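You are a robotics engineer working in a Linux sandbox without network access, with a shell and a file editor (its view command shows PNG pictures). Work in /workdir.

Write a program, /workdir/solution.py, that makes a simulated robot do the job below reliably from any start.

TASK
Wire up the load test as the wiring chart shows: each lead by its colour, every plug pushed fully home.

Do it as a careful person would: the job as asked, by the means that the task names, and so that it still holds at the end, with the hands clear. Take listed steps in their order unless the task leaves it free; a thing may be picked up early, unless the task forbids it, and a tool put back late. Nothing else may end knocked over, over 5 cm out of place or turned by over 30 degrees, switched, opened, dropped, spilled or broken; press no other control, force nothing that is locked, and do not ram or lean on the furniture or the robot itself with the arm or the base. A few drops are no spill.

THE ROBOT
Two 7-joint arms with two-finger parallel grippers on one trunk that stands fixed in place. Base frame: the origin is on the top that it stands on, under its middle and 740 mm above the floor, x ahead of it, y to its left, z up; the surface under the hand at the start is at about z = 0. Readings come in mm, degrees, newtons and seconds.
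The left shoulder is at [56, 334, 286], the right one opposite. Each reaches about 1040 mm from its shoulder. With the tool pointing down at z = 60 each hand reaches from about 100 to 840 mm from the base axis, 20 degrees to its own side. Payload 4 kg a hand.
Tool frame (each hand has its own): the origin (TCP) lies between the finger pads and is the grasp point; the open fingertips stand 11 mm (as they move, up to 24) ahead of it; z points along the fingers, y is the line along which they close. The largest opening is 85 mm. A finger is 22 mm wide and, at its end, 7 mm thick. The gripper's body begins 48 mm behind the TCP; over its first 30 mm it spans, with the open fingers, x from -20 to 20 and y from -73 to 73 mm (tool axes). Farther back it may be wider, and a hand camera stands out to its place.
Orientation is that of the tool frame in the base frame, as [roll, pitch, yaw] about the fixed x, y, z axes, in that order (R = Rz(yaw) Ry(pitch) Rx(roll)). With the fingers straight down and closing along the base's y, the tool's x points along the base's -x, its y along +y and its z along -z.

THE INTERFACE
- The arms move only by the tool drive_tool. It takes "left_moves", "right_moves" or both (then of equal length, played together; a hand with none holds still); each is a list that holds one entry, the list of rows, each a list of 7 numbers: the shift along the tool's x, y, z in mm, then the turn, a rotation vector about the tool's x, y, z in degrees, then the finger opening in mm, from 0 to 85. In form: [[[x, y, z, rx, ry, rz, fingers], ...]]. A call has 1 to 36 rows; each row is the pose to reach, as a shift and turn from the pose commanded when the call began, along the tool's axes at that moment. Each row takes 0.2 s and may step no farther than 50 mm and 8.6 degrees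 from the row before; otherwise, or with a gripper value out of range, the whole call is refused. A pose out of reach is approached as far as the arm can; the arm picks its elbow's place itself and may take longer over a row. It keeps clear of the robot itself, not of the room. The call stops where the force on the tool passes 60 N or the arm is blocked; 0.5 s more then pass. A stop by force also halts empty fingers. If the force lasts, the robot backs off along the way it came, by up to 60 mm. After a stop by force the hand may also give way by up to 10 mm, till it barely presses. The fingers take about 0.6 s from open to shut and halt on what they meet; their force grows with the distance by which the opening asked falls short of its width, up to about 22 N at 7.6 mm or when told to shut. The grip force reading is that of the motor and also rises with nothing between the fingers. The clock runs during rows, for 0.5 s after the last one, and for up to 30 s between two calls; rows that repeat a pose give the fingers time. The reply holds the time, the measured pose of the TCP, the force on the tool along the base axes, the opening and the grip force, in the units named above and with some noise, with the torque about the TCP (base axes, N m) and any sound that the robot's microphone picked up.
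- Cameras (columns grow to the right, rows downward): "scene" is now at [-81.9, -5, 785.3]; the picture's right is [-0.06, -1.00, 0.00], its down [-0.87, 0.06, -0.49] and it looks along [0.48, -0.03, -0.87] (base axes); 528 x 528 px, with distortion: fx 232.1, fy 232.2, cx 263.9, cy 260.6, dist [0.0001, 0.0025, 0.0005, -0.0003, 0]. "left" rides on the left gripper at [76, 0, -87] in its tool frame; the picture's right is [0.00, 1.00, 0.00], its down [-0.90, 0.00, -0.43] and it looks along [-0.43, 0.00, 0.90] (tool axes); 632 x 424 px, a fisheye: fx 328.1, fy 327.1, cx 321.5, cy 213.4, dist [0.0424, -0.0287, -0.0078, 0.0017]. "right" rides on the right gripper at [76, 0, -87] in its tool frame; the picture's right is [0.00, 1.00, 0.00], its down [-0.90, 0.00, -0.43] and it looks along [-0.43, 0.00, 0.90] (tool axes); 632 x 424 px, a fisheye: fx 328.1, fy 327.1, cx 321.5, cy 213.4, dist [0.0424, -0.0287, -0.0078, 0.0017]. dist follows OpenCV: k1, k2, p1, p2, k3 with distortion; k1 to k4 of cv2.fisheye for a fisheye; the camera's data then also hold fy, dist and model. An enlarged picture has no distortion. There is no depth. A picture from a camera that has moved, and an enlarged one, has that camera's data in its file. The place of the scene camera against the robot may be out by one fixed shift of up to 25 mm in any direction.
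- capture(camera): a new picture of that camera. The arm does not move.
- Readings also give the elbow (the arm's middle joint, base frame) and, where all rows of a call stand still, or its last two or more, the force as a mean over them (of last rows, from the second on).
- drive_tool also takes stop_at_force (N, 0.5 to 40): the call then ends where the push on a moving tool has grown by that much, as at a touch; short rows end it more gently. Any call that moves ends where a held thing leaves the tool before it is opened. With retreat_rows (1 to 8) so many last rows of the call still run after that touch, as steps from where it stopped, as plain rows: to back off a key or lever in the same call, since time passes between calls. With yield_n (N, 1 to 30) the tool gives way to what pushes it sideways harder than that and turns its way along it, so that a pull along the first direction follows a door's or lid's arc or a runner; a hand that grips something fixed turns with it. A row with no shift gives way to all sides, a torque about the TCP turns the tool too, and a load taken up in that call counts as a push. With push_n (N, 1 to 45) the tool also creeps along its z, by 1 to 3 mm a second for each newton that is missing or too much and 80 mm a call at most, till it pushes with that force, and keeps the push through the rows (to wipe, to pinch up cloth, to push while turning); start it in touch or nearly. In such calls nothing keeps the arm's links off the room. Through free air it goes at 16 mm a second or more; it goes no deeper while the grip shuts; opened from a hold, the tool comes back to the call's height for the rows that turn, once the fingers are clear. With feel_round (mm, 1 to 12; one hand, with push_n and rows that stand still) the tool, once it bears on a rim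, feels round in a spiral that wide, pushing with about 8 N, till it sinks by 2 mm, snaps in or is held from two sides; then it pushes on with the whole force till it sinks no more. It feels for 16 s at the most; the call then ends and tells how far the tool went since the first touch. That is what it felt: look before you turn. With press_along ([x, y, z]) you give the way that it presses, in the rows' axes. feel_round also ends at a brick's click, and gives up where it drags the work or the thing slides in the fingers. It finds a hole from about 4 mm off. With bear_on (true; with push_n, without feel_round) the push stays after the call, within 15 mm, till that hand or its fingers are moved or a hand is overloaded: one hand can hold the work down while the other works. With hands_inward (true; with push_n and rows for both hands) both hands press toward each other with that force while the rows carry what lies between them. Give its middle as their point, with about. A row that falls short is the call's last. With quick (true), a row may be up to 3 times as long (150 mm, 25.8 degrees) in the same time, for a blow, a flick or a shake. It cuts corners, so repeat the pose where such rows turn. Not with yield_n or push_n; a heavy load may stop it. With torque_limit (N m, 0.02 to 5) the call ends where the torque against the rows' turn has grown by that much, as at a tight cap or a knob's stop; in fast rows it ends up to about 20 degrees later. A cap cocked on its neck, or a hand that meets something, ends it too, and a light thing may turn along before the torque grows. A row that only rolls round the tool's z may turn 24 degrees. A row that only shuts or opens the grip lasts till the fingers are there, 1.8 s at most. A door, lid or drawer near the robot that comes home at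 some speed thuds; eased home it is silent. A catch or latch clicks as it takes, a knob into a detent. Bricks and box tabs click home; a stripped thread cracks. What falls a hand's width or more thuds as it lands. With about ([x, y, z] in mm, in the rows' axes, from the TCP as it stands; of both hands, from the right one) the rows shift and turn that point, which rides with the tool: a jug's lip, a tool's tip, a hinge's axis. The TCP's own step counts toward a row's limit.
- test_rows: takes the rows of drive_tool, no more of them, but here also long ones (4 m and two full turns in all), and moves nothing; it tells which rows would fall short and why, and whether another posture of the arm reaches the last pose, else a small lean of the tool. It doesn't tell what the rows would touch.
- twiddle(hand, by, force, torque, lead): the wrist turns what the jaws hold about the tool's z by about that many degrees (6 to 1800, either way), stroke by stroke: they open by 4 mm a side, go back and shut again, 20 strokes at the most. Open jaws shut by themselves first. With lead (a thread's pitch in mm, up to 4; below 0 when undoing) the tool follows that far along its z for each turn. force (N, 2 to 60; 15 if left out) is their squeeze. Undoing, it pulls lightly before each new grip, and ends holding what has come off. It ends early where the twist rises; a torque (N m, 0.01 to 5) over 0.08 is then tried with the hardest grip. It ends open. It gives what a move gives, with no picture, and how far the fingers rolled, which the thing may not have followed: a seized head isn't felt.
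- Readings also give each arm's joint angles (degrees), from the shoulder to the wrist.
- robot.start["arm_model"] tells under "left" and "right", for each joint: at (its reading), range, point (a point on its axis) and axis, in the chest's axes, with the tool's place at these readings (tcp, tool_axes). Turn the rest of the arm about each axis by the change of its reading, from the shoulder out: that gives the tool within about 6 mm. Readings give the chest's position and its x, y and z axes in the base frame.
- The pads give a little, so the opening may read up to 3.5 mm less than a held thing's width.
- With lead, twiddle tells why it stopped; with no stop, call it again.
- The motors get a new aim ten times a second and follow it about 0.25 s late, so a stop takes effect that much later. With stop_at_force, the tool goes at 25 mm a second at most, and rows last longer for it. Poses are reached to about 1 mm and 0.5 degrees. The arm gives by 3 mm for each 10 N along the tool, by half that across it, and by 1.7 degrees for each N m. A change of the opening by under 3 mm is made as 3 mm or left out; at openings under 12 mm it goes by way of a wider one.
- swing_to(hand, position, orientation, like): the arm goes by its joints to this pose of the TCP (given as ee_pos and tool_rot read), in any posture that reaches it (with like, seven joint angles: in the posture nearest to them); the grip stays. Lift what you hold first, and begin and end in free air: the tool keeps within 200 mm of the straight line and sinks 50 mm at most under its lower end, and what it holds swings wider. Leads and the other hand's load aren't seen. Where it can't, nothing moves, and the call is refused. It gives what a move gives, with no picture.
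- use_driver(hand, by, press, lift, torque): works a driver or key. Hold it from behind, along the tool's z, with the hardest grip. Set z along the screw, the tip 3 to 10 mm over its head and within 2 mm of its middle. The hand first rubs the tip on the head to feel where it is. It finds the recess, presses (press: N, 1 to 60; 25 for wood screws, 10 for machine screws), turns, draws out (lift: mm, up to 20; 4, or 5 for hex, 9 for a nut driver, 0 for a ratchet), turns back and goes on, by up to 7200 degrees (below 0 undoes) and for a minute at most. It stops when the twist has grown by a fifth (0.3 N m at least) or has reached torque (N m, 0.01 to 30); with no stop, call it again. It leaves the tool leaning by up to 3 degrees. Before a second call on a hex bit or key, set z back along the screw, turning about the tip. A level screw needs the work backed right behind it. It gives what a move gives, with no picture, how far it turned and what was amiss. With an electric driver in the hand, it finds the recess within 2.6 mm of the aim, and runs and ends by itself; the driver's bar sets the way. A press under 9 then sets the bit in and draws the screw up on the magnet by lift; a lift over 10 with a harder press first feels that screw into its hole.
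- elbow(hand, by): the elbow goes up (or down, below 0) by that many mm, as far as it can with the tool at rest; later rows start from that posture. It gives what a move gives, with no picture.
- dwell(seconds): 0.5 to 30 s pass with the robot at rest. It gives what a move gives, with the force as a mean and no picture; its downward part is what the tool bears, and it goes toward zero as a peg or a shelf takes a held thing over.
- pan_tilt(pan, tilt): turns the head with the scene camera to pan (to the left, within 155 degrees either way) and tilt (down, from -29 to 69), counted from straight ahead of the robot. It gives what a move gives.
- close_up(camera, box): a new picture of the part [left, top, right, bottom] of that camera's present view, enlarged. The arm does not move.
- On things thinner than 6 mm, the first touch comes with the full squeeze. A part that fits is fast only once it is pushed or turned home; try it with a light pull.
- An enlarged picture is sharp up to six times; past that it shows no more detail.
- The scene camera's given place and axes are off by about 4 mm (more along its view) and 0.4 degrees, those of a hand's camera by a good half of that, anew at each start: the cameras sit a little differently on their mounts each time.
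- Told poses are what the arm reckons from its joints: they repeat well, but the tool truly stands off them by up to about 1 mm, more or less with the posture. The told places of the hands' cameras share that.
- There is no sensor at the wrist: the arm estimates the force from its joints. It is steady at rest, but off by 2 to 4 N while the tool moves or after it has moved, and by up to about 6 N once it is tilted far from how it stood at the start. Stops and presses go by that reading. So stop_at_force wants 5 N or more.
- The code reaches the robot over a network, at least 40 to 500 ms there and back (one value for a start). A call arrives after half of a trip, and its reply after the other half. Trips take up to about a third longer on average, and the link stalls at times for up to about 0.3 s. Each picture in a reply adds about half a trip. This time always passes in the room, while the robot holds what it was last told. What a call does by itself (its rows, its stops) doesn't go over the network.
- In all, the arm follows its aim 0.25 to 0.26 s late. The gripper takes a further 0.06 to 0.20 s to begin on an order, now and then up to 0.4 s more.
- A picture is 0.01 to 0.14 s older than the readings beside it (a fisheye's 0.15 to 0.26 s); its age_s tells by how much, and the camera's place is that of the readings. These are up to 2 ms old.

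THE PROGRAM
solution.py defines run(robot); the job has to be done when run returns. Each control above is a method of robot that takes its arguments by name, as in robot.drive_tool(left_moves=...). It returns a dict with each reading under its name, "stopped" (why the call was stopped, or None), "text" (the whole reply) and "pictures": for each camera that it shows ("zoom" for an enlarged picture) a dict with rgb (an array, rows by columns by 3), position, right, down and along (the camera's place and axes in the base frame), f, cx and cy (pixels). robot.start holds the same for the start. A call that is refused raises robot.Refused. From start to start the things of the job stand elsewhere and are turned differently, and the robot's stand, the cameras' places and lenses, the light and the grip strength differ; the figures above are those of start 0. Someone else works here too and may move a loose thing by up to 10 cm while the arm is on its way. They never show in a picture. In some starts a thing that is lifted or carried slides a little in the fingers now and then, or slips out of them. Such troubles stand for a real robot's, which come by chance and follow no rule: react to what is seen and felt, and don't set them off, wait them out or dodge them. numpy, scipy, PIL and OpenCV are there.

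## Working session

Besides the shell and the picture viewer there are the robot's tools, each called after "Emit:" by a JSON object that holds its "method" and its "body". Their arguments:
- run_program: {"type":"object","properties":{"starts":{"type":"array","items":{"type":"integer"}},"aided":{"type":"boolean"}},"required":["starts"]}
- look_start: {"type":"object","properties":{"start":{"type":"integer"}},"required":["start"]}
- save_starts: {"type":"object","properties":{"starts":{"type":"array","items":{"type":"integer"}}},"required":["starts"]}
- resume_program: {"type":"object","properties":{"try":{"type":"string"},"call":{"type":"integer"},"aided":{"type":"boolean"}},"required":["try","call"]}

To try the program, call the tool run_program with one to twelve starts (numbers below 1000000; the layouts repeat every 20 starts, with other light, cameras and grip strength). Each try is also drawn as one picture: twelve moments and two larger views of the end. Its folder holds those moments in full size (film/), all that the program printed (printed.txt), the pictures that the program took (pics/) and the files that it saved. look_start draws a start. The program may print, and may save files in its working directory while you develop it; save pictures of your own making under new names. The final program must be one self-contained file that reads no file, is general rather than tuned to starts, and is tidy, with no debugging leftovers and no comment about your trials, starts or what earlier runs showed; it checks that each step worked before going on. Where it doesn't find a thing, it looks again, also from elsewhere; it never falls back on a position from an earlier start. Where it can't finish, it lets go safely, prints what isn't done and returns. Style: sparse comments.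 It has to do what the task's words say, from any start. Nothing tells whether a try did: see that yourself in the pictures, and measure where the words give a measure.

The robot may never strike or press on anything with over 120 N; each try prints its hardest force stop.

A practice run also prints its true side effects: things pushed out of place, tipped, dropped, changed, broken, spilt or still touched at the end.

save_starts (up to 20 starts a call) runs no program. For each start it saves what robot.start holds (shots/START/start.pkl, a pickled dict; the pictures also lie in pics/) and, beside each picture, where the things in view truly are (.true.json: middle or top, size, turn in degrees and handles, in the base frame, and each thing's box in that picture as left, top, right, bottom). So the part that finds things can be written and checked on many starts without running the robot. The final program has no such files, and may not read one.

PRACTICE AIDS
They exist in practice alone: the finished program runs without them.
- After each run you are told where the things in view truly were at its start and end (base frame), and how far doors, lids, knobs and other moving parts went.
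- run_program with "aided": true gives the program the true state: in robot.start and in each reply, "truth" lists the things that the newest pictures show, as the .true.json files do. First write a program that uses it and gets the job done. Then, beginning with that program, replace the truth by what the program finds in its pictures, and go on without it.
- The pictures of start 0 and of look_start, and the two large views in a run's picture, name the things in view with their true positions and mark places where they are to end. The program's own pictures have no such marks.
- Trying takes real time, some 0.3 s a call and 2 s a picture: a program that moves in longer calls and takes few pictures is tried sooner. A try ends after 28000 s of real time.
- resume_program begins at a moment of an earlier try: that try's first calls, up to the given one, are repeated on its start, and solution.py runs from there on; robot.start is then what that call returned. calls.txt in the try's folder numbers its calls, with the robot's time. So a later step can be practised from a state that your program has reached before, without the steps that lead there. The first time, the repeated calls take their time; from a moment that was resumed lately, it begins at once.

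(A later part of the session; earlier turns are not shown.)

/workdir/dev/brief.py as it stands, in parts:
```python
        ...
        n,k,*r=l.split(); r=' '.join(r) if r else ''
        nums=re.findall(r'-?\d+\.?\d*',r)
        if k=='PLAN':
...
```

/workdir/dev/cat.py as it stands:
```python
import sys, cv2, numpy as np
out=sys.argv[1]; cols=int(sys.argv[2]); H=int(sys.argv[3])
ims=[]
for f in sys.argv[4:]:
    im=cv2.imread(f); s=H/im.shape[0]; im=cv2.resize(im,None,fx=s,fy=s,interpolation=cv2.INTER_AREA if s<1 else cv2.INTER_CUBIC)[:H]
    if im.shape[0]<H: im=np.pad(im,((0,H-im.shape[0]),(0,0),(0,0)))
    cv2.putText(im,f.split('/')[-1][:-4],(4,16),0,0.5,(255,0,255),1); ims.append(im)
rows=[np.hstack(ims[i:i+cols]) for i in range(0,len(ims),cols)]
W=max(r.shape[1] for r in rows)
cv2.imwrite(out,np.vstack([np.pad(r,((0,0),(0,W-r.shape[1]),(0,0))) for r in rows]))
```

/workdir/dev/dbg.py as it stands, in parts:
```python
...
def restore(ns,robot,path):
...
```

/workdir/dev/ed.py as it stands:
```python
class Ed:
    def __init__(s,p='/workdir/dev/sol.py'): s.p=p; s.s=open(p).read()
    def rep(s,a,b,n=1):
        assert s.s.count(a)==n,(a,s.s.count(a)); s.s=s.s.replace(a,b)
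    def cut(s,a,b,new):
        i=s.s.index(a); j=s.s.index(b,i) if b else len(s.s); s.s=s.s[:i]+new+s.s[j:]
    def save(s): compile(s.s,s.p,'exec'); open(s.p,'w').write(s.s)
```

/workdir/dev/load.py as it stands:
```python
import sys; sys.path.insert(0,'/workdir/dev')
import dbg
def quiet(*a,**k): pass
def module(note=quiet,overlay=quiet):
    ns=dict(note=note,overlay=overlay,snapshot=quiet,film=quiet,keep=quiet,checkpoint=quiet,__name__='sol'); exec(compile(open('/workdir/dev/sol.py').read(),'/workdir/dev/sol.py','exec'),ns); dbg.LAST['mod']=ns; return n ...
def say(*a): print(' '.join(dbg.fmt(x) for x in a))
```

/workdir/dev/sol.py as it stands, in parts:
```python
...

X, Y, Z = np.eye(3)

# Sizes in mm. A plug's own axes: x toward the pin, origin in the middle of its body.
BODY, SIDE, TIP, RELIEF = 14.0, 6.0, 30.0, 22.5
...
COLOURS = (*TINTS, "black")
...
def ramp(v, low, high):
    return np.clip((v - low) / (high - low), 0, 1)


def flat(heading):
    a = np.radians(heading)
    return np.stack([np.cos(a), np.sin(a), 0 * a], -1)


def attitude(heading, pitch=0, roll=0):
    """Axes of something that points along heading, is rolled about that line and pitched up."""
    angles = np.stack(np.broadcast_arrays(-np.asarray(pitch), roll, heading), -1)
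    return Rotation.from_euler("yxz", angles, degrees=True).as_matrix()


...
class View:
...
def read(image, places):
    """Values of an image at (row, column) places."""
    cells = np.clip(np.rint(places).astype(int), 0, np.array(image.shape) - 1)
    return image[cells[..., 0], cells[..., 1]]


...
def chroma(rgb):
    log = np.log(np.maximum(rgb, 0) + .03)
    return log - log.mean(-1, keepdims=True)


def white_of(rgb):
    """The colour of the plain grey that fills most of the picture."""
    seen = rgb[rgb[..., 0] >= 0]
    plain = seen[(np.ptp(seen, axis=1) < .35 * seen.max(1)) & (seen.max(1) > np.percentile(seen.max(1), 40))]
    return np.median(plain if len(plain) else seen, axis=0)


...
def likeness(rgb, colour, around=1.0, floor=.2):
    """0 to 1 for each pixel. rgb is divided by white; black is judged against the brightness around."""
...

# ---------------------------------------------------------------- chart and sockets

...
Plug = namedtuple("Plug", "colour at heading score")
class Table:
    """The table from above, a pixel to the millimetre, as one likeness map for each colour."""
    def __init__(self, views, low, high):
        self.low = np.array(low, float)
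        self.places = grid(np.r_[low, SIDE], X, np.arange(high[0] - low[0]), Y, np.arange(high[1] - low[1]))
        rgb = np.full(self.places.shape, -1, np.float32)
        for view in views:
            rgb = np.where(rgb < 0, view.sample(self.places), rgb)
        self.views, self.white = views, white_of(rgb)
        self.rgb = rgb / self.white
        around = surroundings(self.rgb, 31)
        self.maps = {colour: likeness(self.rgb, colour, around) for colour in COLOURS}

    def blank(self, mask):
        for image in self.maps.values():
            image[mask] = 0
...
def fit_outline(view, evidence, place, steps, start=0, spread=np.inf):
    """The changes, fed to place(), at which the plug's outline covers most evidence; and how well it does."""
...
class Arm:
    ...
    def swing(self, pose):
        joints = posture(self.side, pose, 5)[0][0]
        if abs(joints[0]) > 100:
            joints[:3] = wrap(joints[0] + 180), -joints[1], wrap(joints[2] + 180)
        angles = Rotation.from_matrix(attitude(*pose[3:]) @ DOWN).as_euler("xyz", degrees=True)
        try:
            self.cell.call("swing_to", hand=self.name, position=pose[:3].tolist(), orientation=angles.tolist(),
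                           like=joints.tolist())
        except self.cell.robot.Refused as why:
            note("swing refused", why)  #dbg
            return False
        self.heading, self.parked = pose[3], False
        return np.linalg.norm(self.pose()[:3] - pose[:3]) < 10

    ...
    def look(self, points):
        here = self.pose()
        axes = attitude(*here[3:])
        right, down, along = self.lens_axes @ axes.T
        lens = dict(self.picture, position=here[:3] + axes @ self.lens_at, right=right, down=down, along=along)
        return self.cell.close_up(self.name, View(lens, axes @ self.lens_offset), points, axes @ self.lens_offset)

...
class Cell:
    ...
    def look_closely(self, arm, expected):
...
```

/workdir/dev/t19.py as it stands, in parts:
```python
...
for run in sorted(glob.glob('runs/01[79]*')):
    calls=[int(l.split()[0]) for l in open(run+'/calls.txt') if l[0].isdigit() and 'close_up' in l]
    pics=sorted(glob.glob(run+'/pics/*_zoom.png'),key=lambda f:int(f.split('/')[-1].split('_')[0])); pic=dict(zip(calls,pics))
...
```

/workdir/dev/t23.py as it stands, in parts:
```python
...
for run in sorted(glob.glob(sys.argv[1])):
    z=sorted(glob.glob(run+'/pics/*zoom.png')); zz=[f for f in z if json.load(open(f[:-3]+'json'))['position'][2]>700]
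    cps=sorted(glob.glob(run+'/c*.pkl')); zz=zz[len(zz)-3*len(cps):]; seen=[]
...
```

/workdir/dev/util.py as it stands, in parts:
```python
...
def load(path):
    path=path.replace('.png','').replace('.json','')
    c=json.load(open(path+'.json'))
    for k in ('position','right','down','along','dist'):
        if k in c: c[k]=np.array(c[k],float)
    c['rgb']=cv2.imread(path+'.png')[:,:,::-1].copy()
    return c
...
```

View /workdir/dev/v.png

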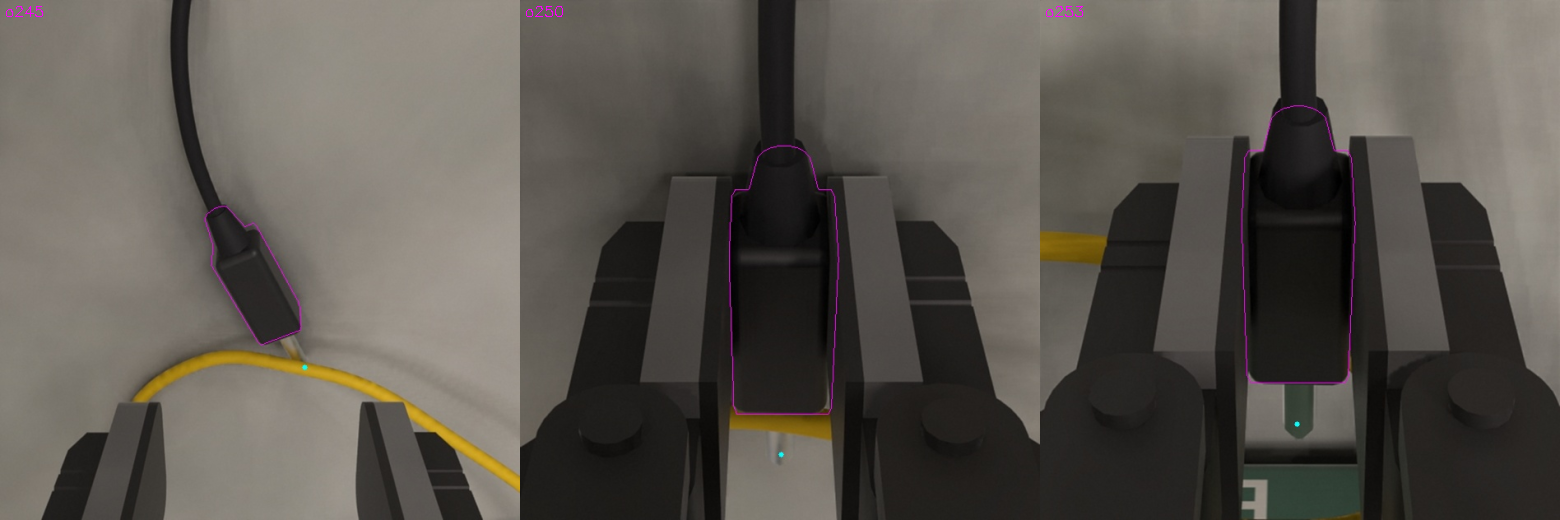

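```bash
cd /workdir; ls runs/023_start141/o13*.jpg runs/023_start151/o22*.jpg runs/023_start157/o2[34]*.jpg runs/023_start157/t2[3-7]*.jpg runs/023_start146/t131.jpg | tr '\n' ' '; awk '$1>=131 && $1<=136' runs/023_start146/log.txt | grep -v "regret\|unit\|plugs" | cut -c1-200; python3 dev/cat.py dev/v.png 4 380 runs/023_start141/o13*.jpg runs/023_start151/o22*.jpg runs/023_start157/o2[34]*.jpg; python3 dev/cat.py dev/w.png 2 380 runs/023_start157/t233.jpg runs/023_start157/t251.jpg runs/023_start157/t276.jpg runs/023_start157/t302.jpg runs/023_start146/t131.jpg runs/023_start146/t233.jpg
```

```text
runs/023_start141/o133.jpg runs/023_start141/o138.jpg runs/023_start146/t131.jpg runs/023_start151/o224.jpg runs/023_start151/o228.jpg runs/023_start157/o236.jpg runs/023_start157/o241.jpg runs/023_start157/t233.jpg runs/023_start157/t251.jpg runs/023_start157/t276.jpg 131 steps ((connect 2.7) (connect 3.2) (connect 3.2) (connect 3.3))
131 PLAN left (black [221.8 156.0 6.0] 96.0 0.93) (0 11 2.5 0.50) 1 20 [71.0 91.0 0.00] slide 0 0.67
134 not seen ((black [227.4 134.2 6.0] 96.0 0.64) (black [242.2 205.8 6.0] 276.0 0.50))
134 FAILED
```

View /workdir/dev/v.png

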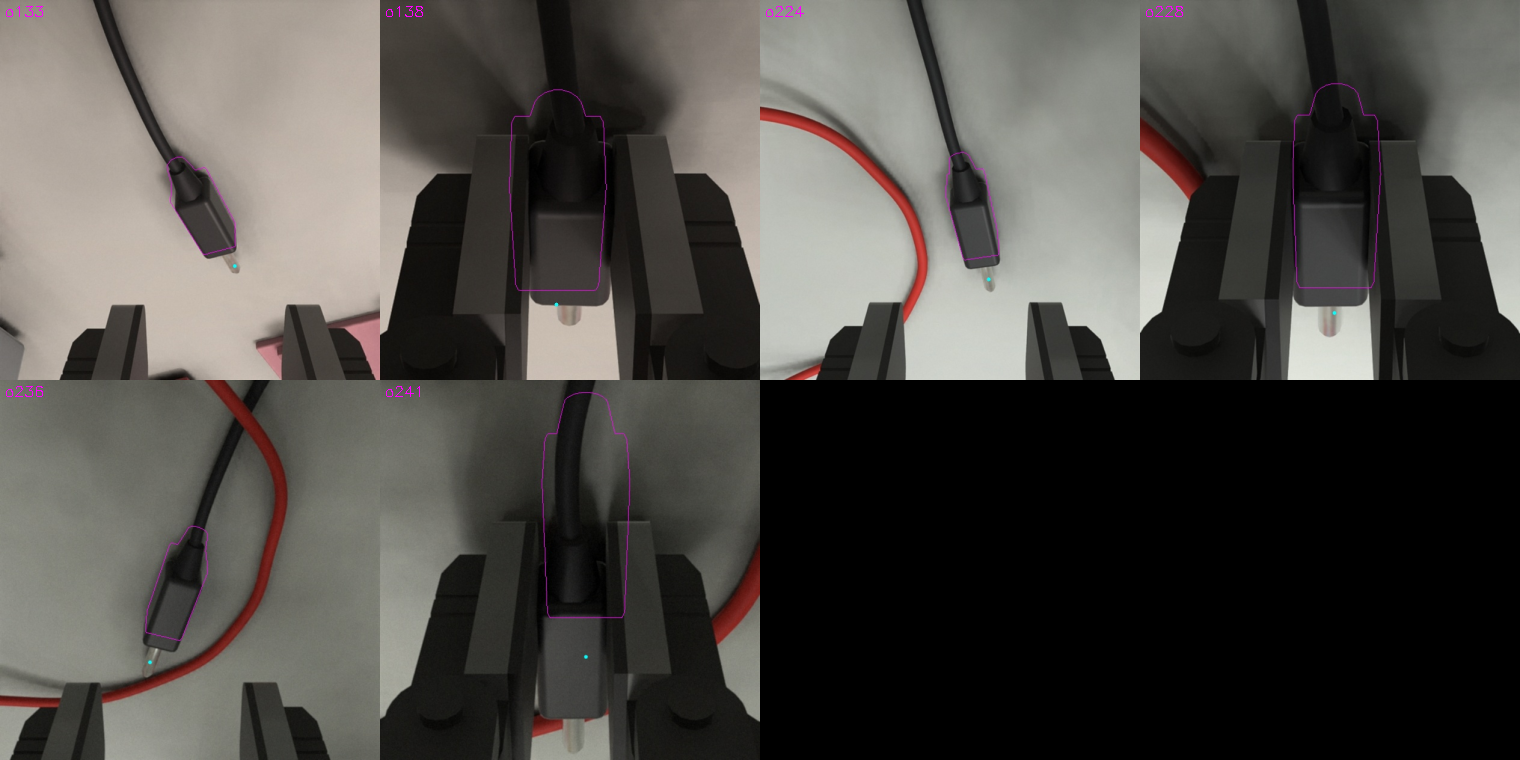

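View /workdir/dev/w.png

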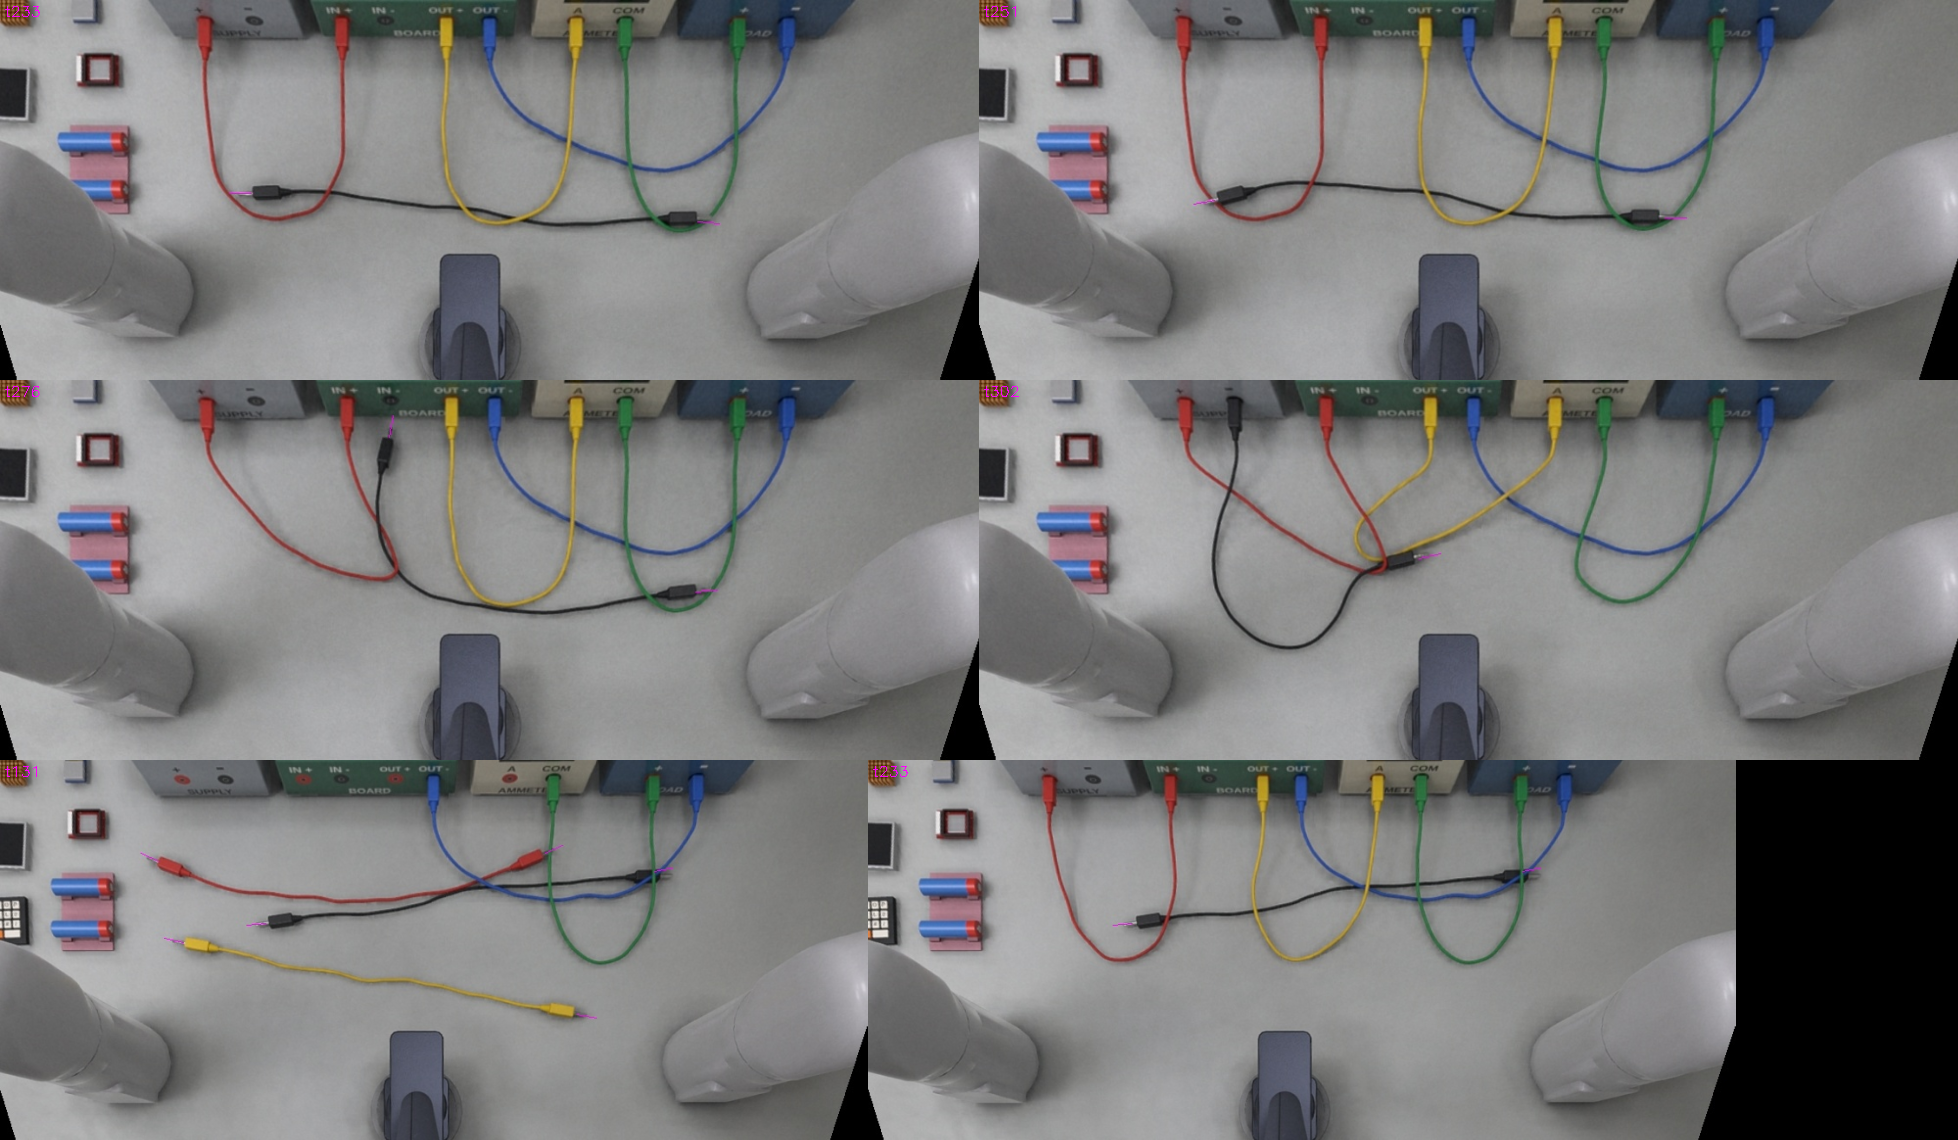

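```bash
cd /workdir; cat dev/util.py; cat dev/t14.py | head -40; cat > dev/mk1.py <<'EOF'
# data set of look_closely pictures with truth
import sys,glob,json,re,pickle; sys.path.insert(0,'dev')
from util import load as L
from load import *
ns=module(); globals().update({k:v for k,v in ns.items() if not k.startswith('__')})
D=[]
for run in sorted(glob.glob('runs/019_*')+glob.glob('runs/021_*')+glob.glob('runs/023_*')+glob.glob('runs/02[4-9]_*')):
    if not glob.glob(run+'/c*.pkl'): continue
    lines=open(run+'/log.txt').read().split('\n')
    ref=[int(l[:3]) for l in lines if 'swing refused' in l]
    cu=[int(l.split()[0]) for l in open(run+'/calls.txt') if 'close_up' in l]; z=sorted(glob.glob(run+'/pics/*zoom.png'))
    if len(cu)!=len(z): print('skip',run,len(cu),len(z)); continue
    c=dbg.restore(ns,None,sorted(glob.glob(run+'/c*.pkl'))[0])
    for i,l in enumerate(lines):
        nums=lambda s:[float(x) for x in re.findall(r'-?\d+\.?\d*',s)]
        if ' PLAN ' in l:
            m=re.match(r'\d+ PLAN (\w+) \((\w+) \[([^]]*)\] (\S+)',l); arm=c.arms[m[1]=='right']; exp=(m[2],np.array(nums(m[3])),float(m[4]),1)
        if ' closely ' in l or 'not seen' in l:
            n=int(l[:3]); k=n-sum(r<n for r in ref)
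            if k not in cu: print('no',run,n); continue
            pic=L(z[cu.index(k)]); axes=(np.linalg.inv(arm.lens_axes)@View(pic).axes).T
            truth=None
            if 'closely' in l:
                v=nums(l[4:]); e=[x for x in lines[i+1:i+3] if ' err ' in x]
                if e:
                    h=exp[2]+v[3]; truth=exp[1]+v[:3]+3*flat(h)-nums(e[0][4:])[:3]
            D.append(dict(name=run[5:]+':%d'%n,file=z[cu.index(k)],shift=axes@arm.lens_offset,exp=exp,truth=truth))
pickle.dump(D,open('/tmp/close.pkl','wb')); print(len(D),sum(d['exp'][0]=='black' for d in D))
EOF
python3 dev/mk1.py
```

```text
import json, cv2, numpy as np
def load(path):
    path=path.replace('.png','').replace('.json','')
    c=json.load(open(path+'.json'))
    for k in ('position','right','down','along','dist'):
        if k in c: c[k]=np.array(c[k],float)
    c['rgb']=cv2.imread(path+'.png')[:,:,::-1].copy()
    return c
def project(c,P):
    d=np.asarray(P,float)-c['position']
    x,y,z=d@c['right'],d@c['down'],d@c['along']
    a,b=x/z,y/z; m=c.get('model')
    if m=='fisheye':
        r=np.hypot(x,y)+1e-9; t=np.arctan2(r,z); k=c['dist']
        s=t*(1+k[0]*t**2+k[1]*t**4+k[2]*t**6+k[3]*t**8)/r; a,b=x*s,y*s
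    elif m=='radial':
        k=c['dist']; r2=a*a+b*b; s=1+k[0]*r2+k[1]*r2**2+k[4]*r2**3
        a,b=a*s+2*k[2]*a*b+k[3]*(r2+2*a*a), b*s+k[2]*(r2+2*b*b)+2*k[3]*a*b
    return np.stack([c['f']*a+c['cx'],c.get('fy',c['f'])*b+c['cy']],-1)
def warp(c,o,u,v,nu,nv,step):
    j,i=np.meshgrid(np.arange(nu),np.arange(nv))
    P=np.array(o,float)+j[...,None]*step*np.array(u,float)+i[...,None]*step*np.array(v,float)
    q=project(c,P).astype(np.float32)
    return cv2.remap(c['rgb'],q[...,0],q[...,1],cv2.INTER_CUBIC)
def save(p,im): cv2.imwrite(p,np.ascontiguousarray(im[:,:,::-1]))
import sys; sys.path.insert(0,'/workdir/dev')
from load import *
import pickle,glob,numpy as np,cv2
ns=module(); globals().update({k:v for k,v in ns.items() if k[0]!='_'})
K=[]
for f in sorted(glob.glob('runs/017*/k*.pkl')):
    k=pickle.load(open(f,'rb'))
    if not k['lying'] and not('start84' in f and int(f[-7:-4])>250): K.append(k)
K=K[::2]
def parts(relief,r2):
    b,_=ns['plug_parts'](); rim = flat(np.arange(0, 360, 20.))[:, [2, 0, 1]]
    return b, np.vstack([rim * 4.8 - BODY * X, rim * r2 - relief * X])
for relief,r2 in eval(sys.argv[1]):
    ns['PLUG_PARTS']=parts(relief,r2); R=[]
    for k in K:
        v=View(k['picture']); v.position=k['position']; h=Hold(*k['hold']); pose=k['pose']
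        s=carried_hold(v,pose,h,k['colour'])
        if s is None: continue
        t=min((t for t in k['truth'] if 'plug' in t['name']),key=lambda t:np.linalg.norm(t['centre']-held(pose,h)))
        ax=attitude(*pose[3:])@attitude(0,-s.tilt); axt=attitude(pose[3],-(90-t['tilt']),pose[5])
        tip=(held(pose,s)+30*ax[:,0]-(t['centre']+27*axt[:,0]))@axt
        R.append([s.tilt-pose[4]-(90-t['tilt']),tip[0],tip[2],COLOURS.index(k['colour'])])
    R=np.array(R); print(relief,r2,len(R),'pitch',np.percentile(R[:,0],[5,25,50,75,95]).round(1),'tipz',np.percentile(R[:,2],[5,25,50,75,95]).round(1),'by colour',[np.median(R[R[:,3]==c,0]).round(1) for c in range(5)])
459 92
```

```bash
cd /workdir; cat > dev/t24.py <<'EOF'
import sys,glob,json,re,pickle; sys.path.insert(0,'dev')
from util import load as L
from load import *
ns=module(); globals().update({k:v for k,v in ns.items() if not k.startswith('__')})
D=[d for d in pickle.load(open('/tmp/close.pkl','rb')) if d['exp'][0]=='black']
class A: pass
c=object.__new__(Cell); c.setbacks=[]
orig=ns['likeness']
for hi,lo in eval(sys.argv[1]):
    def lk(rgb,colour,around=1.0,floor=.2):
        if colour!='black' or np.isscalar(around) and around==.5: return orig(rgb,colour,around,floor)
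        return np.float32(ramp(rgb.max(-1)/around,hi,lo)*ramp(np.linalg.norm(chroma(rgb),axis=-1),.4,.25)*(rgb[...,0]>=0))
    if hi: ns['likeness']=lk
    E=[];bad=[]
    for d in D:
        a=A(); a.look=lambda p:View(L(d['file']),d['shift'])
        p=c.look_closely(a,Plug(*d['exp']))
        if p is None: bad.append(d['name'][9:]); continue
        if d['truth'] is not None: E.append((p.at+3*flat(p.heading)-d['truth'])@attitude(p.heading))
    E=np.array(E); print(hi,lo,'along',np.percentile(E[:,0],[0,5,25,50,75,95,100]).round(1),'across',np.percentile(E[:,1],[0,5,50,95,100]).round(1),bad)
EOF
(python3 dev/t24.py "[(.62,.36),(.7,.45)]" & python3 dev/t24.py "[(.76,.52),(.72,.55)]"; wait) 2>&1 | cut -c1-330
```

```text
Traceback (most recent call last):
  File "/workdir/dev/t24.py", line 17, in <module>
    p=c.look_closely(a,Plug(*d['exp']))
  File "/workdir/dev/sol.py", line 1169, in look_closely
    table = Table([view], expected.at[:2] - 55, expected.at[:2] + 55)
  File "/workdir/dev/sol.py", line 226, in __init__
    self.views, self.white = views, white_of(rgb)
                                    ~~~~~~~~^^^^^
  File "/workdir/dev/sol.py", line 111, in white_of
    plain = seen[(np.ptp(seen, axis=1) < .35 * seen.max(1)) & (seen.max(1) > np.percentile(seen.max(1), 40))]
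                                                                             ~~~~~~~~~~~~~^^^^^^^^^^^^^^^^^
IndexError: index -1 is out of bounds for axis 0 with size 0
Traceback (most recent call last):
  File "/workdir/dev/t24.py", line 17, in <module>
    p=c.look_closely(a,Plug(*d['exp']))
  File "/workdir/dev/sol.py", line 1169, in look_closely
    table = Table([view], expected.at[:2] - 55, expected.at[:2] + 55)
  File "/workdir/dev/sol.py", line 226, in __init__
    self.views, self.white = views, white_of(rgb)
                                    ~~~~~~~~^^^^^
  File "/workdir/dev/sol.py", line 111, in white_of
    plain = seen[(np.ptp(seen, axis=1) < .35 * seen.max(1)) & (seen.max(1) > np.percentile(seen.max(1), 40))]
                                                                             ~~~~~~~~~~~~~^^^^^^^^^^^^^^^^^
IndexError: index -1 is out of bounds for axis 0 with size 0
```

```bash
cd /workdir; python3 - <<'EOF'
import pickle,json,numpy as np
D=pickle.load(open('/tmp/close.pkl','rb')); ok=[]
for d in D:
    p=np.array(json.load(open(d['file'][:-3]+'json'))['position'])
    if np.linalg.norm(p-d['exp'][1])>260 or p[2]<140: print(d['name'],p,end='; ')
    else: ok.append(d)
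pickle.dump(ok,open('/tmp/close.pkl','wb'))
EOF
echo; (python3 dev/t24.py "[(.62,.36),(.7,.45)]" & python3 dev/t24.py "[(.76,.52),(.72,.55)]"; wait) 2>&1 | cut -c1-330 | tail
```

```text
019_start100:170 [ 55.  177.6 139.6]; 019_start101:221 [163.6  79.6 139.6]; 019_start105:86 [249.4 131.1 139.4]; 019_start107:109 [ 207.2 -297.1  139.7]; 019_start107:167 [194.7 -91.  139.4]; 019_start117:101 [ 261.2 -209.2  298.6]; 019_start117:242 [174.3  99.9 377.4]; 019_start117:313 [174.1 100.4 377.1]; 019_start117:337 [  55.2 -109.   166.6]; 019_start117:437 [ 94.2 -78.9 171.2]; 019_start117:467 [183.   24.1  98.4]; 019_start117:498 [  95.2 -147.1  101.5]; 019_start117:533 [ 91.8 -73.1  97.6]; 019_start117:560 [118.8 -42.   97.7]; 019_start117:575 [ 264.8 -161.2  298. ]; 019_start117:607 [-83.5  -0.  783.8]; 019_start117:626 [ 264.  -210.3  297.7]; 019_start117:660 [ 148.4 -155.    98.6]; 019_start117:718 [ 175.2 -212.3   97.4]; 019_start117:765 [-83.5  -0.  783.8]; 019_start117:794 [191.6 -84.4  98.5]; 019_start117:823 [116.2  35.6  97.7]; 019_start117:840 [ 264.8 -163.8  298.1]; 019_start117:894 [-83.5  -0.  783.8]; 019_start117:934 [-83.5  -0.  783.8]; 021_start130:310 [280.8  63.9 139.2]; 021_start136:157 [266.5 -14.3 139.9]; 023_start141:133 [197.5 183.7 139.8]; 023_start152:29 [248.7 130.6 139.9]; 
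0.62 0.36 along [-11.1  -5.4  -2.9  -1.4  -0.2   1.2   2.6] across [-5.  -1.8  0.1  1.4  2.6] ['101:195', '106:143', '137:226', '146:134', '146:236', '146:245', '146:254', '157:305', '157:314', '157:323']
0.7 0.45 along [-10.5  -7.1  -4.4  -2.6  -1.    0.7   2.3] across [-4.9 -1.8  0.2  1.5  5.4] ['101:195', '104:422', '105:215', '137:226', '146:236', '157:305', '157:314', '157:323']
0.76 0.52 along [-40.8  -9.5  -7.   -4.2  -2.5   0.2   2.4] across [-3.8 -2.8  0.1  2.2  7.6] ['101:195', '133:164', '137:226', '146:236', '157:305', '157:314', '157:323']
0.72 0.55 along [-41.  -10.2  -6.9  -4.   -2.3   0.    2.2] across [-3.4 -2.7  0.2  2.2  8.1] ['101:195', '133:164', '146:236', '148:269', '157:279', '157:305', '157:314', '157:323']
```

```bash
cd /workdir; cat > /tmp/t.py <<'EOF'
import sys,glob,json,re,pickle; sys.path.insert(0,'dev')
from util import load as L
from load import *
ns=module(); globals().update({k:v for k,v in ns.items() if not k.startswith('__')})
D=[d for d in pickle.load(open('/tmp/close.pkl','rb')) if d['name'][9:] in('146:134','157:236','137:226','106:143','133:164','151:224')]
rows=[[],[]]
for d in D:
    v=View(L(d['file']),d['shift']); rgb=v.rgb/white_of(v.rgb)
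    rows[0].append(cv2.resize(np.uint8(v.rgb)[:,:,::-1],(320,320))); rows[1].append(cv2.resize(np.uint8(np.dstack([likeness(rgb,'black')]*3)*255),(320,320)))
    cv2.putText(rows[0][-1],d['name'][9:],(4,16),0,.5,(255,0,255),1)
cv2.imwrite('dev/v.png',np.vstack([np.hstack(r) for r in rows]))
EOF
python3 /tmp/t.py
```

```text
(no output)
```

View /workdir/dev/v.png

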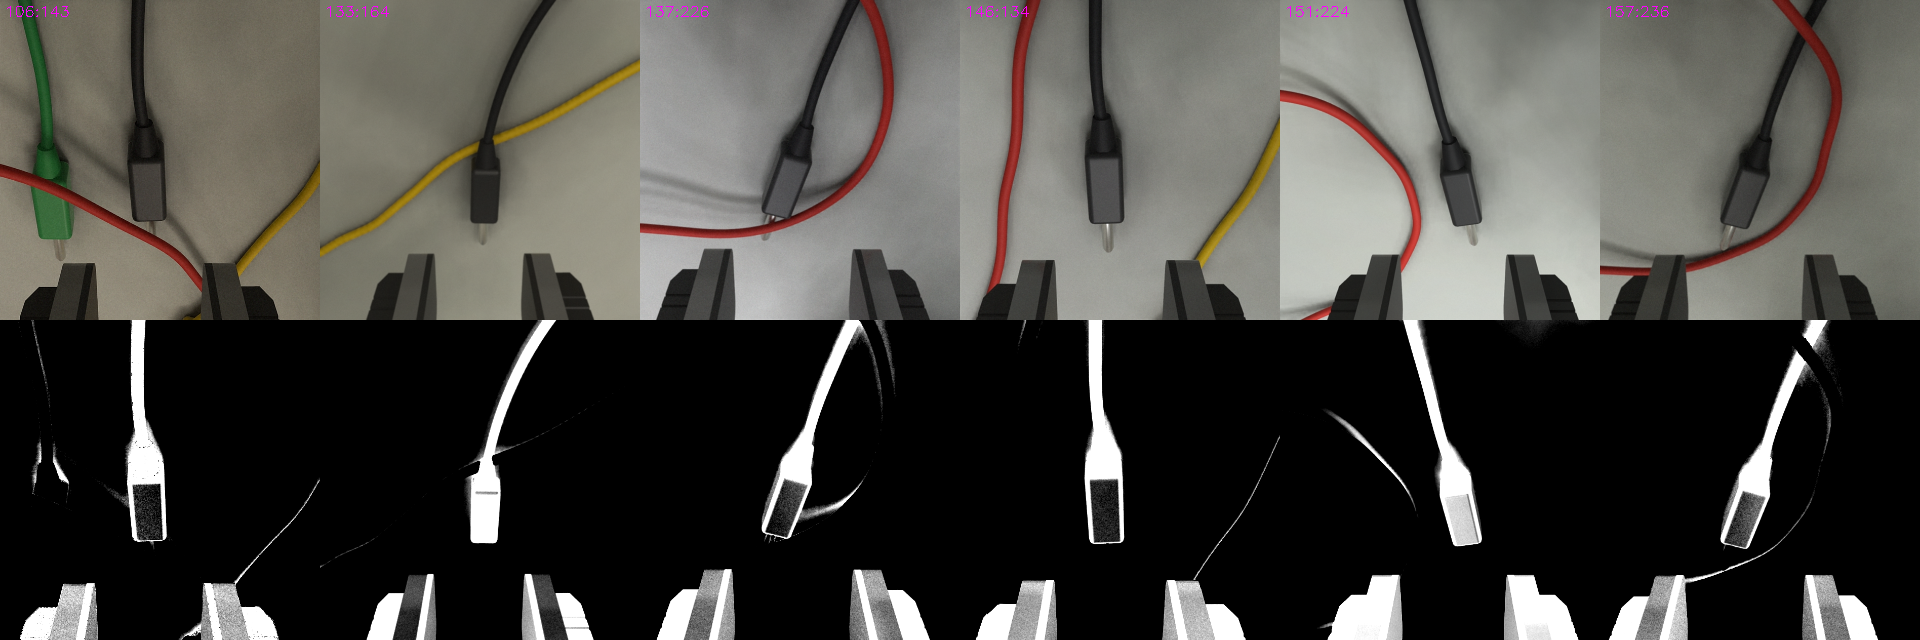

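```bash
cd /workdir; cat > /tmp/e5.py <<'EOF'
import sys; sys.path.insert(0,'/workdir/dev')
from ed import Ed
e=Ed()
e.rep('''def surroundings(rgb, width):
    light = cv2.blur(np.float32(rgb.max(-1)), (3, 3))
    return np.maximum(cv2.morphologyEx(light, cv2.MORPH_CLOSE, np.ones((width, width), np.uint8)), .05)
''','''def filled(image, width):
    return cv2.morphologyEx(image, cv2.MORPH_CLOSE, np.ones((int(width) | 1,) * 2, np.uint8))


def surroundings(rgb, width):
    return np.maximum(filled(cv2.blur(np.float32(rgb.max(-1)), (3, 3)), width), .05)


def solid(like, colour, pixels_per_mm):
    """A black plug's top shines grey between its dark edges, which leaves a hole to fill."""
    return filled(like, 9 * pixels_per_mm) if colour == "black" else like
''')
e.rep("        image = cv2.GaussianBlur(self.maps[colour], (0, 0), .7)","        image = cv2.GaussianBlur(solid(self.maps[colour], colour, 1), (0, 0), .7)")
e.rep('''        change, cover = fit_outline(view, likeness(view.rgb / table.white, expected.colour),
                                    lambda c: (at + c * (1, 1, 0), attitude(heading + c[2])), (1.5, 1.5, 4))
''','''        scale = view.picture["f"] / np.linalg.norm(at - view.position)
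        evidence = solid(likeness(view.rgb / table.white, expected.colour), expected.colour, scale)
        change, cover = fit_outline(view, evidence, lambda c: (at + c * (1, 1, 0), attitude(heading + c[2])), (1.5, 1.5, 4))
''')
e.rep('''    seen = rgb[rgb[..., 0] >= 0]
''','''    seen = np.vstack([rgb[rgb[..., 0] >= 0], np.full(3, 128, np.float32)])
''')
e.save()
EOF
python3 /tmp/e5.py; (python3 dev/t24.py "[(.62,.36),(.55,.33)]" & python3 dev/t24.py "[(.5,.3),(.58,.42)]"; wait) 2>&1 | cut -c1-330 | tail
```

```text
0.5 0.3 along [-6.  -4.2 -2.1 -0.8  0.1  1.3  2.8] across [-1.9 -1.4  0.1  1.3  2.5] ['101:195', '105:215', '136:224', '137:226', '146:134', '146:236', '146:245', '146:254', '157:236', '157:305', '157:314', '157:323']
0.58 0.42 along [-8.2 -5.5 -3.1 -1.7 -0.5  0.8  2.4] across [-2.4 -1.4  0.1  1.6  3.3] ['101:195', '104:422', '105:215', '123:149', '124:240', '136:224', '146:236', '146:245', '146:254', '148:269', '157:305', '157:314', '157:323']
0.62 0.36 along [-7.7 -4.5 -2.8 -1.4 -0.5  0.8  2.6] across [-2.4 -1.5  0.1  1.6  2.5] ['101:195', '104:422', '105:215', '123:149', '124:240', '136:224', '137:226', '146:236', '146:245', '146:254', '148:269', '157:305', '157:314', '157:323']
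0.55 0.33 along [-7.3 -4.3 -2.4 -1.1 -0.1  1.2  5.5] across [-2.1 -1.7  0.1  1.3  2.4] ['101:195', '104:422', '123:149', '136:224', '137:226', '146:236', '146:245', '146:254', '157:305', '157:314', '157:323']
```

```bash
cd /workdir; cat > /tmp/t.py <<'EOF'
import sys,glob,json,re,pickle; sys.path.insert(0,'dev')
from util import load as L
from load import *
ns=module(say); globals().update({k:v for k,v in ns.items() if not k.startswith('__')})
D=[d for d in pickle.load(open('/tmp/close.pkl','rb')) if d['name'][9:] in sys.argv[1].split(',')]
rows=[[],[]]
class A: pass
c=object.__new__(Cell); c.setbacks=[]
for d in D:
    v=View(L(d['file']),d['shift']); rgb=v.rgb/white_of(v.rgb); a=A(); a.look=lambda p:v
    say(d['name'],d['exp']); c.look_closely(a,Plug(*d['exp']))
    t=Table([v],d['exp'][1][:2]-55,d['exp'][1][:2]+55)
    rows[0].append(cv2.resize(np.uint8(v.rgb)[:,:,::-1],(320,320))); rows[1].append(cv2.resize(np.uint8(np.dstack([solid(t.maps['black'],'black',1)]*3)*255),(320,320)))
    cv2.putText(rows[0][-1],d['name'][9:],(4,16),0,.5,(255,0,255),1)
cv2.imwrite('dev/v.png',np.vstack([np.hstack(r) for r in rows]))
EOF
python3 /tmp/t.py 104:422,105:215,123:149,124:240,137:226,148:269 | cut -c1-200
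```

```text
019_start104:422 (black [185.4 -1.5 6.0] -66.0 1)
closely [-2.4 0.14 0.00] 5.9 0.94
hidden 0.04
019_start105:215 (black [166.0 -120.0 6.0] -90.0 1)
closely [2.3 7.1 0.00] -0.29 1.0
hidden 0.04
021_start123:149 (black [180.4 87.2 6.0] -36.0 1)
closely [-4.6 3.9 0.00] 4.7 1.00
hidden 0.06
021_start124:240 (black [287.2 109.4 6.0] 36.0 1)
closely [-5.6 -8.7 0.00] 10.0 1.0
hidden 0.04
021_start137:226 (black [153.0 230.0 6.0] -270.0 1)
not seen ((black [166.0 284.0 6.0] 276.0 0.77) (black [153.5 203.8 6.0] 258.0 0.63))
023_start148:269 (black [155.7 98.5 6.0] -48.0 1)
closely [-1.3 1.3 0.00] 2.5 1.0
hidden 0.05
```

View /workdir/dev/v.png

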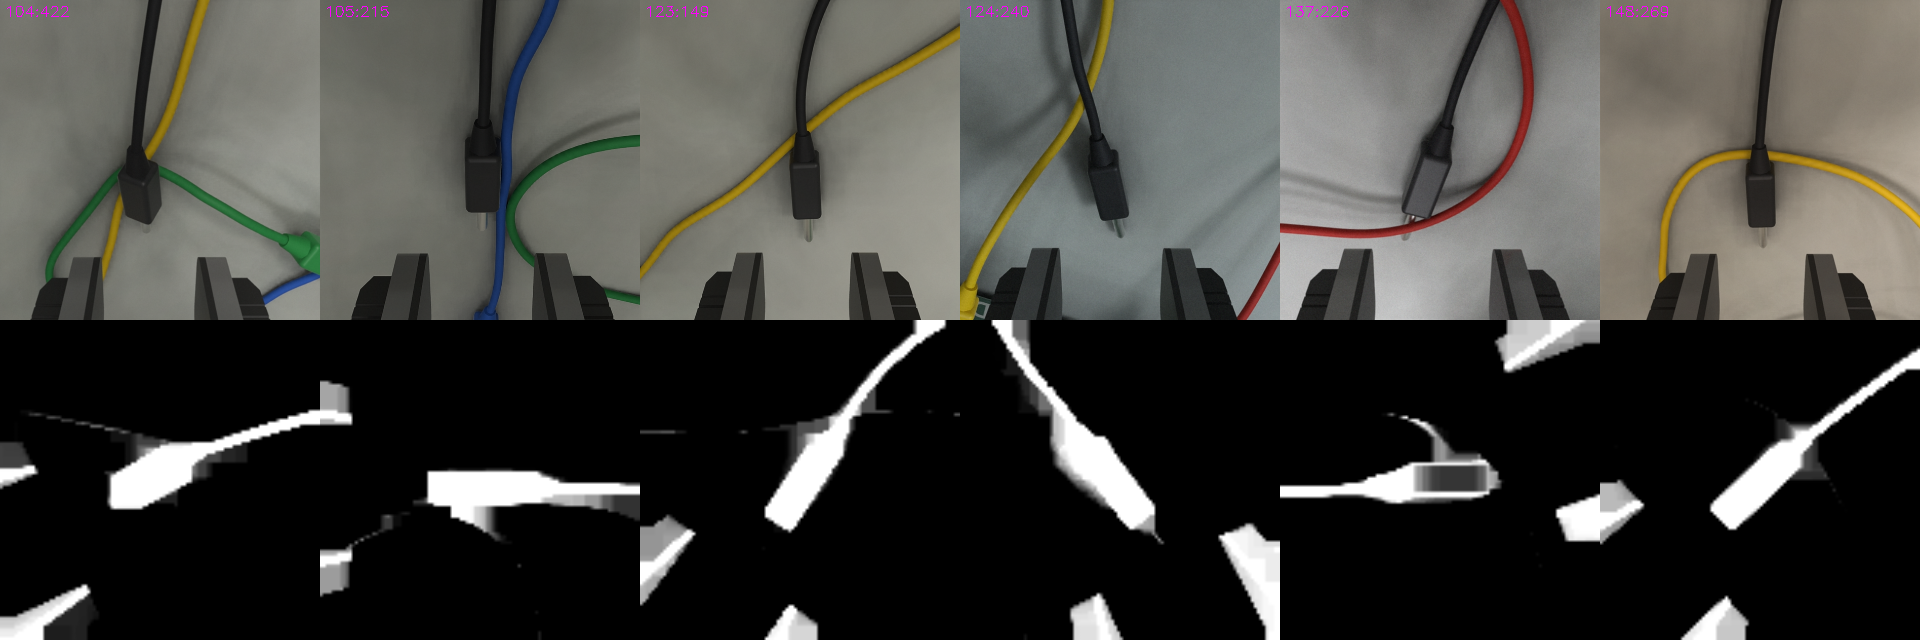

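```bash
cd /workdir; cat > /tmp/e6.py <<'EOF'
import sys; sys.path.insert(0,'/workdir/dev')
from ed import Ed
e=Ed()
e.cut("def solid(like","# ---------------------------------------------------------------- chart",'''def solid(rgb, colour, around, pixels_per_mm):
    """The likeness to a plug. A black one's top shines grey between its dark edges."""
    like = likeness(rgb, colour, around * (K1 if colour == "black" else 1))
    return np.minimum(filled(like, 13 * pixels_per_mm), likeness(rgb, colour, K2 * around)) if colour == "black" else like


''')
e.rep("X, Y, Z = np.eye(3)\n","X, Y, Z = np.eye(3)\nK1, K2 = 1, 1.45\n")
e.rep("solid(self.maps[colour], colour, 1)","solid(self.rgb, colour, self.around, 1) * self.open")
e.rep('''        around = surroundings(self.rgb, 31)
        self.maps = {colour: likeness(self.rgb, colour, around) for colour in COLOURS}

    def blank(self, mask):
''','''        self.around, self.open = surroundings(self.rgb, 31), np.ones(rgb.shape[:2], bool)
        self.maps = {colour: likeness(self.rgb, colour, self.around) for colour in COLOURS}

    def blank(self, mask):
        self.open &= ~mask
''')
e.rep("solid(likeness(view.rgb / table.white, expected.colour), expected.colour, scale)","solid(view.rgb / table.white, expected.colour, 1, scale)")
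e.save()
EOF
python3 /tmp/e6.py; sed -i 's/    if hi: ns\[.likeness.\]=lk/    ns["K1"],ns["K2"]=hi,lo/' dev/t24.py;  (python3 dev/t24.py "[(1,1.45),(1,1.3),(.8,1.3)]" & python3 dev/t24.py "[(.85,1.45),(.85,1.6),(.75,1.5)]"; wait) 2>&1 | cut -c1-330 | tail
```

```text
0.85 1.45 along [-6.  -4.  -2.  -1.  -0.2  1.3  2.6] across [-2.4 -1.4  0.1  1.3  2.4] ['101:195', '146:236', '146:245', '146:254', '157:305', '157:314', '157:323']
0.85 1.6 along [-6.  -4.  -2.2 -1.   0.   1.   2.6] across [-2.2 -1.4  0.   1.3  2.4] ['101:195', '104:422', '146:236', '146:245', '146:254', '157:305', '157:314', '157:323']
0.75 1.5 along [-4.8 -3.1 -1.8 -0.8  0.   1.2  2.8] across [-2.2 -1.3  0.1  1.4  2.8] ['101:195', '104:422', '146:236', '146:245', '146:254', '157:305', '157:314', '157:323']
1 1.45 along [-7.8 -5.8 -3.  -1.5 -0.6  0.8  2.6] across [-2.6 -1.4  0.1  1.5  2.6] ['101:195', '104:422', '105:215', '146:236', '157:305', '157:314', '157:323']
1 1.3 along [-8.  -5.4 -3.1 -1.6 -0.4  0.9  2.8] across [-2.7 -1.7  0.1  1.4  2.5] ['101:195', '104:422', '105:215', '146:236', '157:305', '157:314', '157:323']
0.8 1.3 along [-6.2 -3.9 -1.9 -0.8 -0.1  1.3  3. ] across [-2.5 -1.4  0.1  1.2  2.7] ['101:195', '146:236', '146:245', '146:254', '157:305', '157:314', '157:323']
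```

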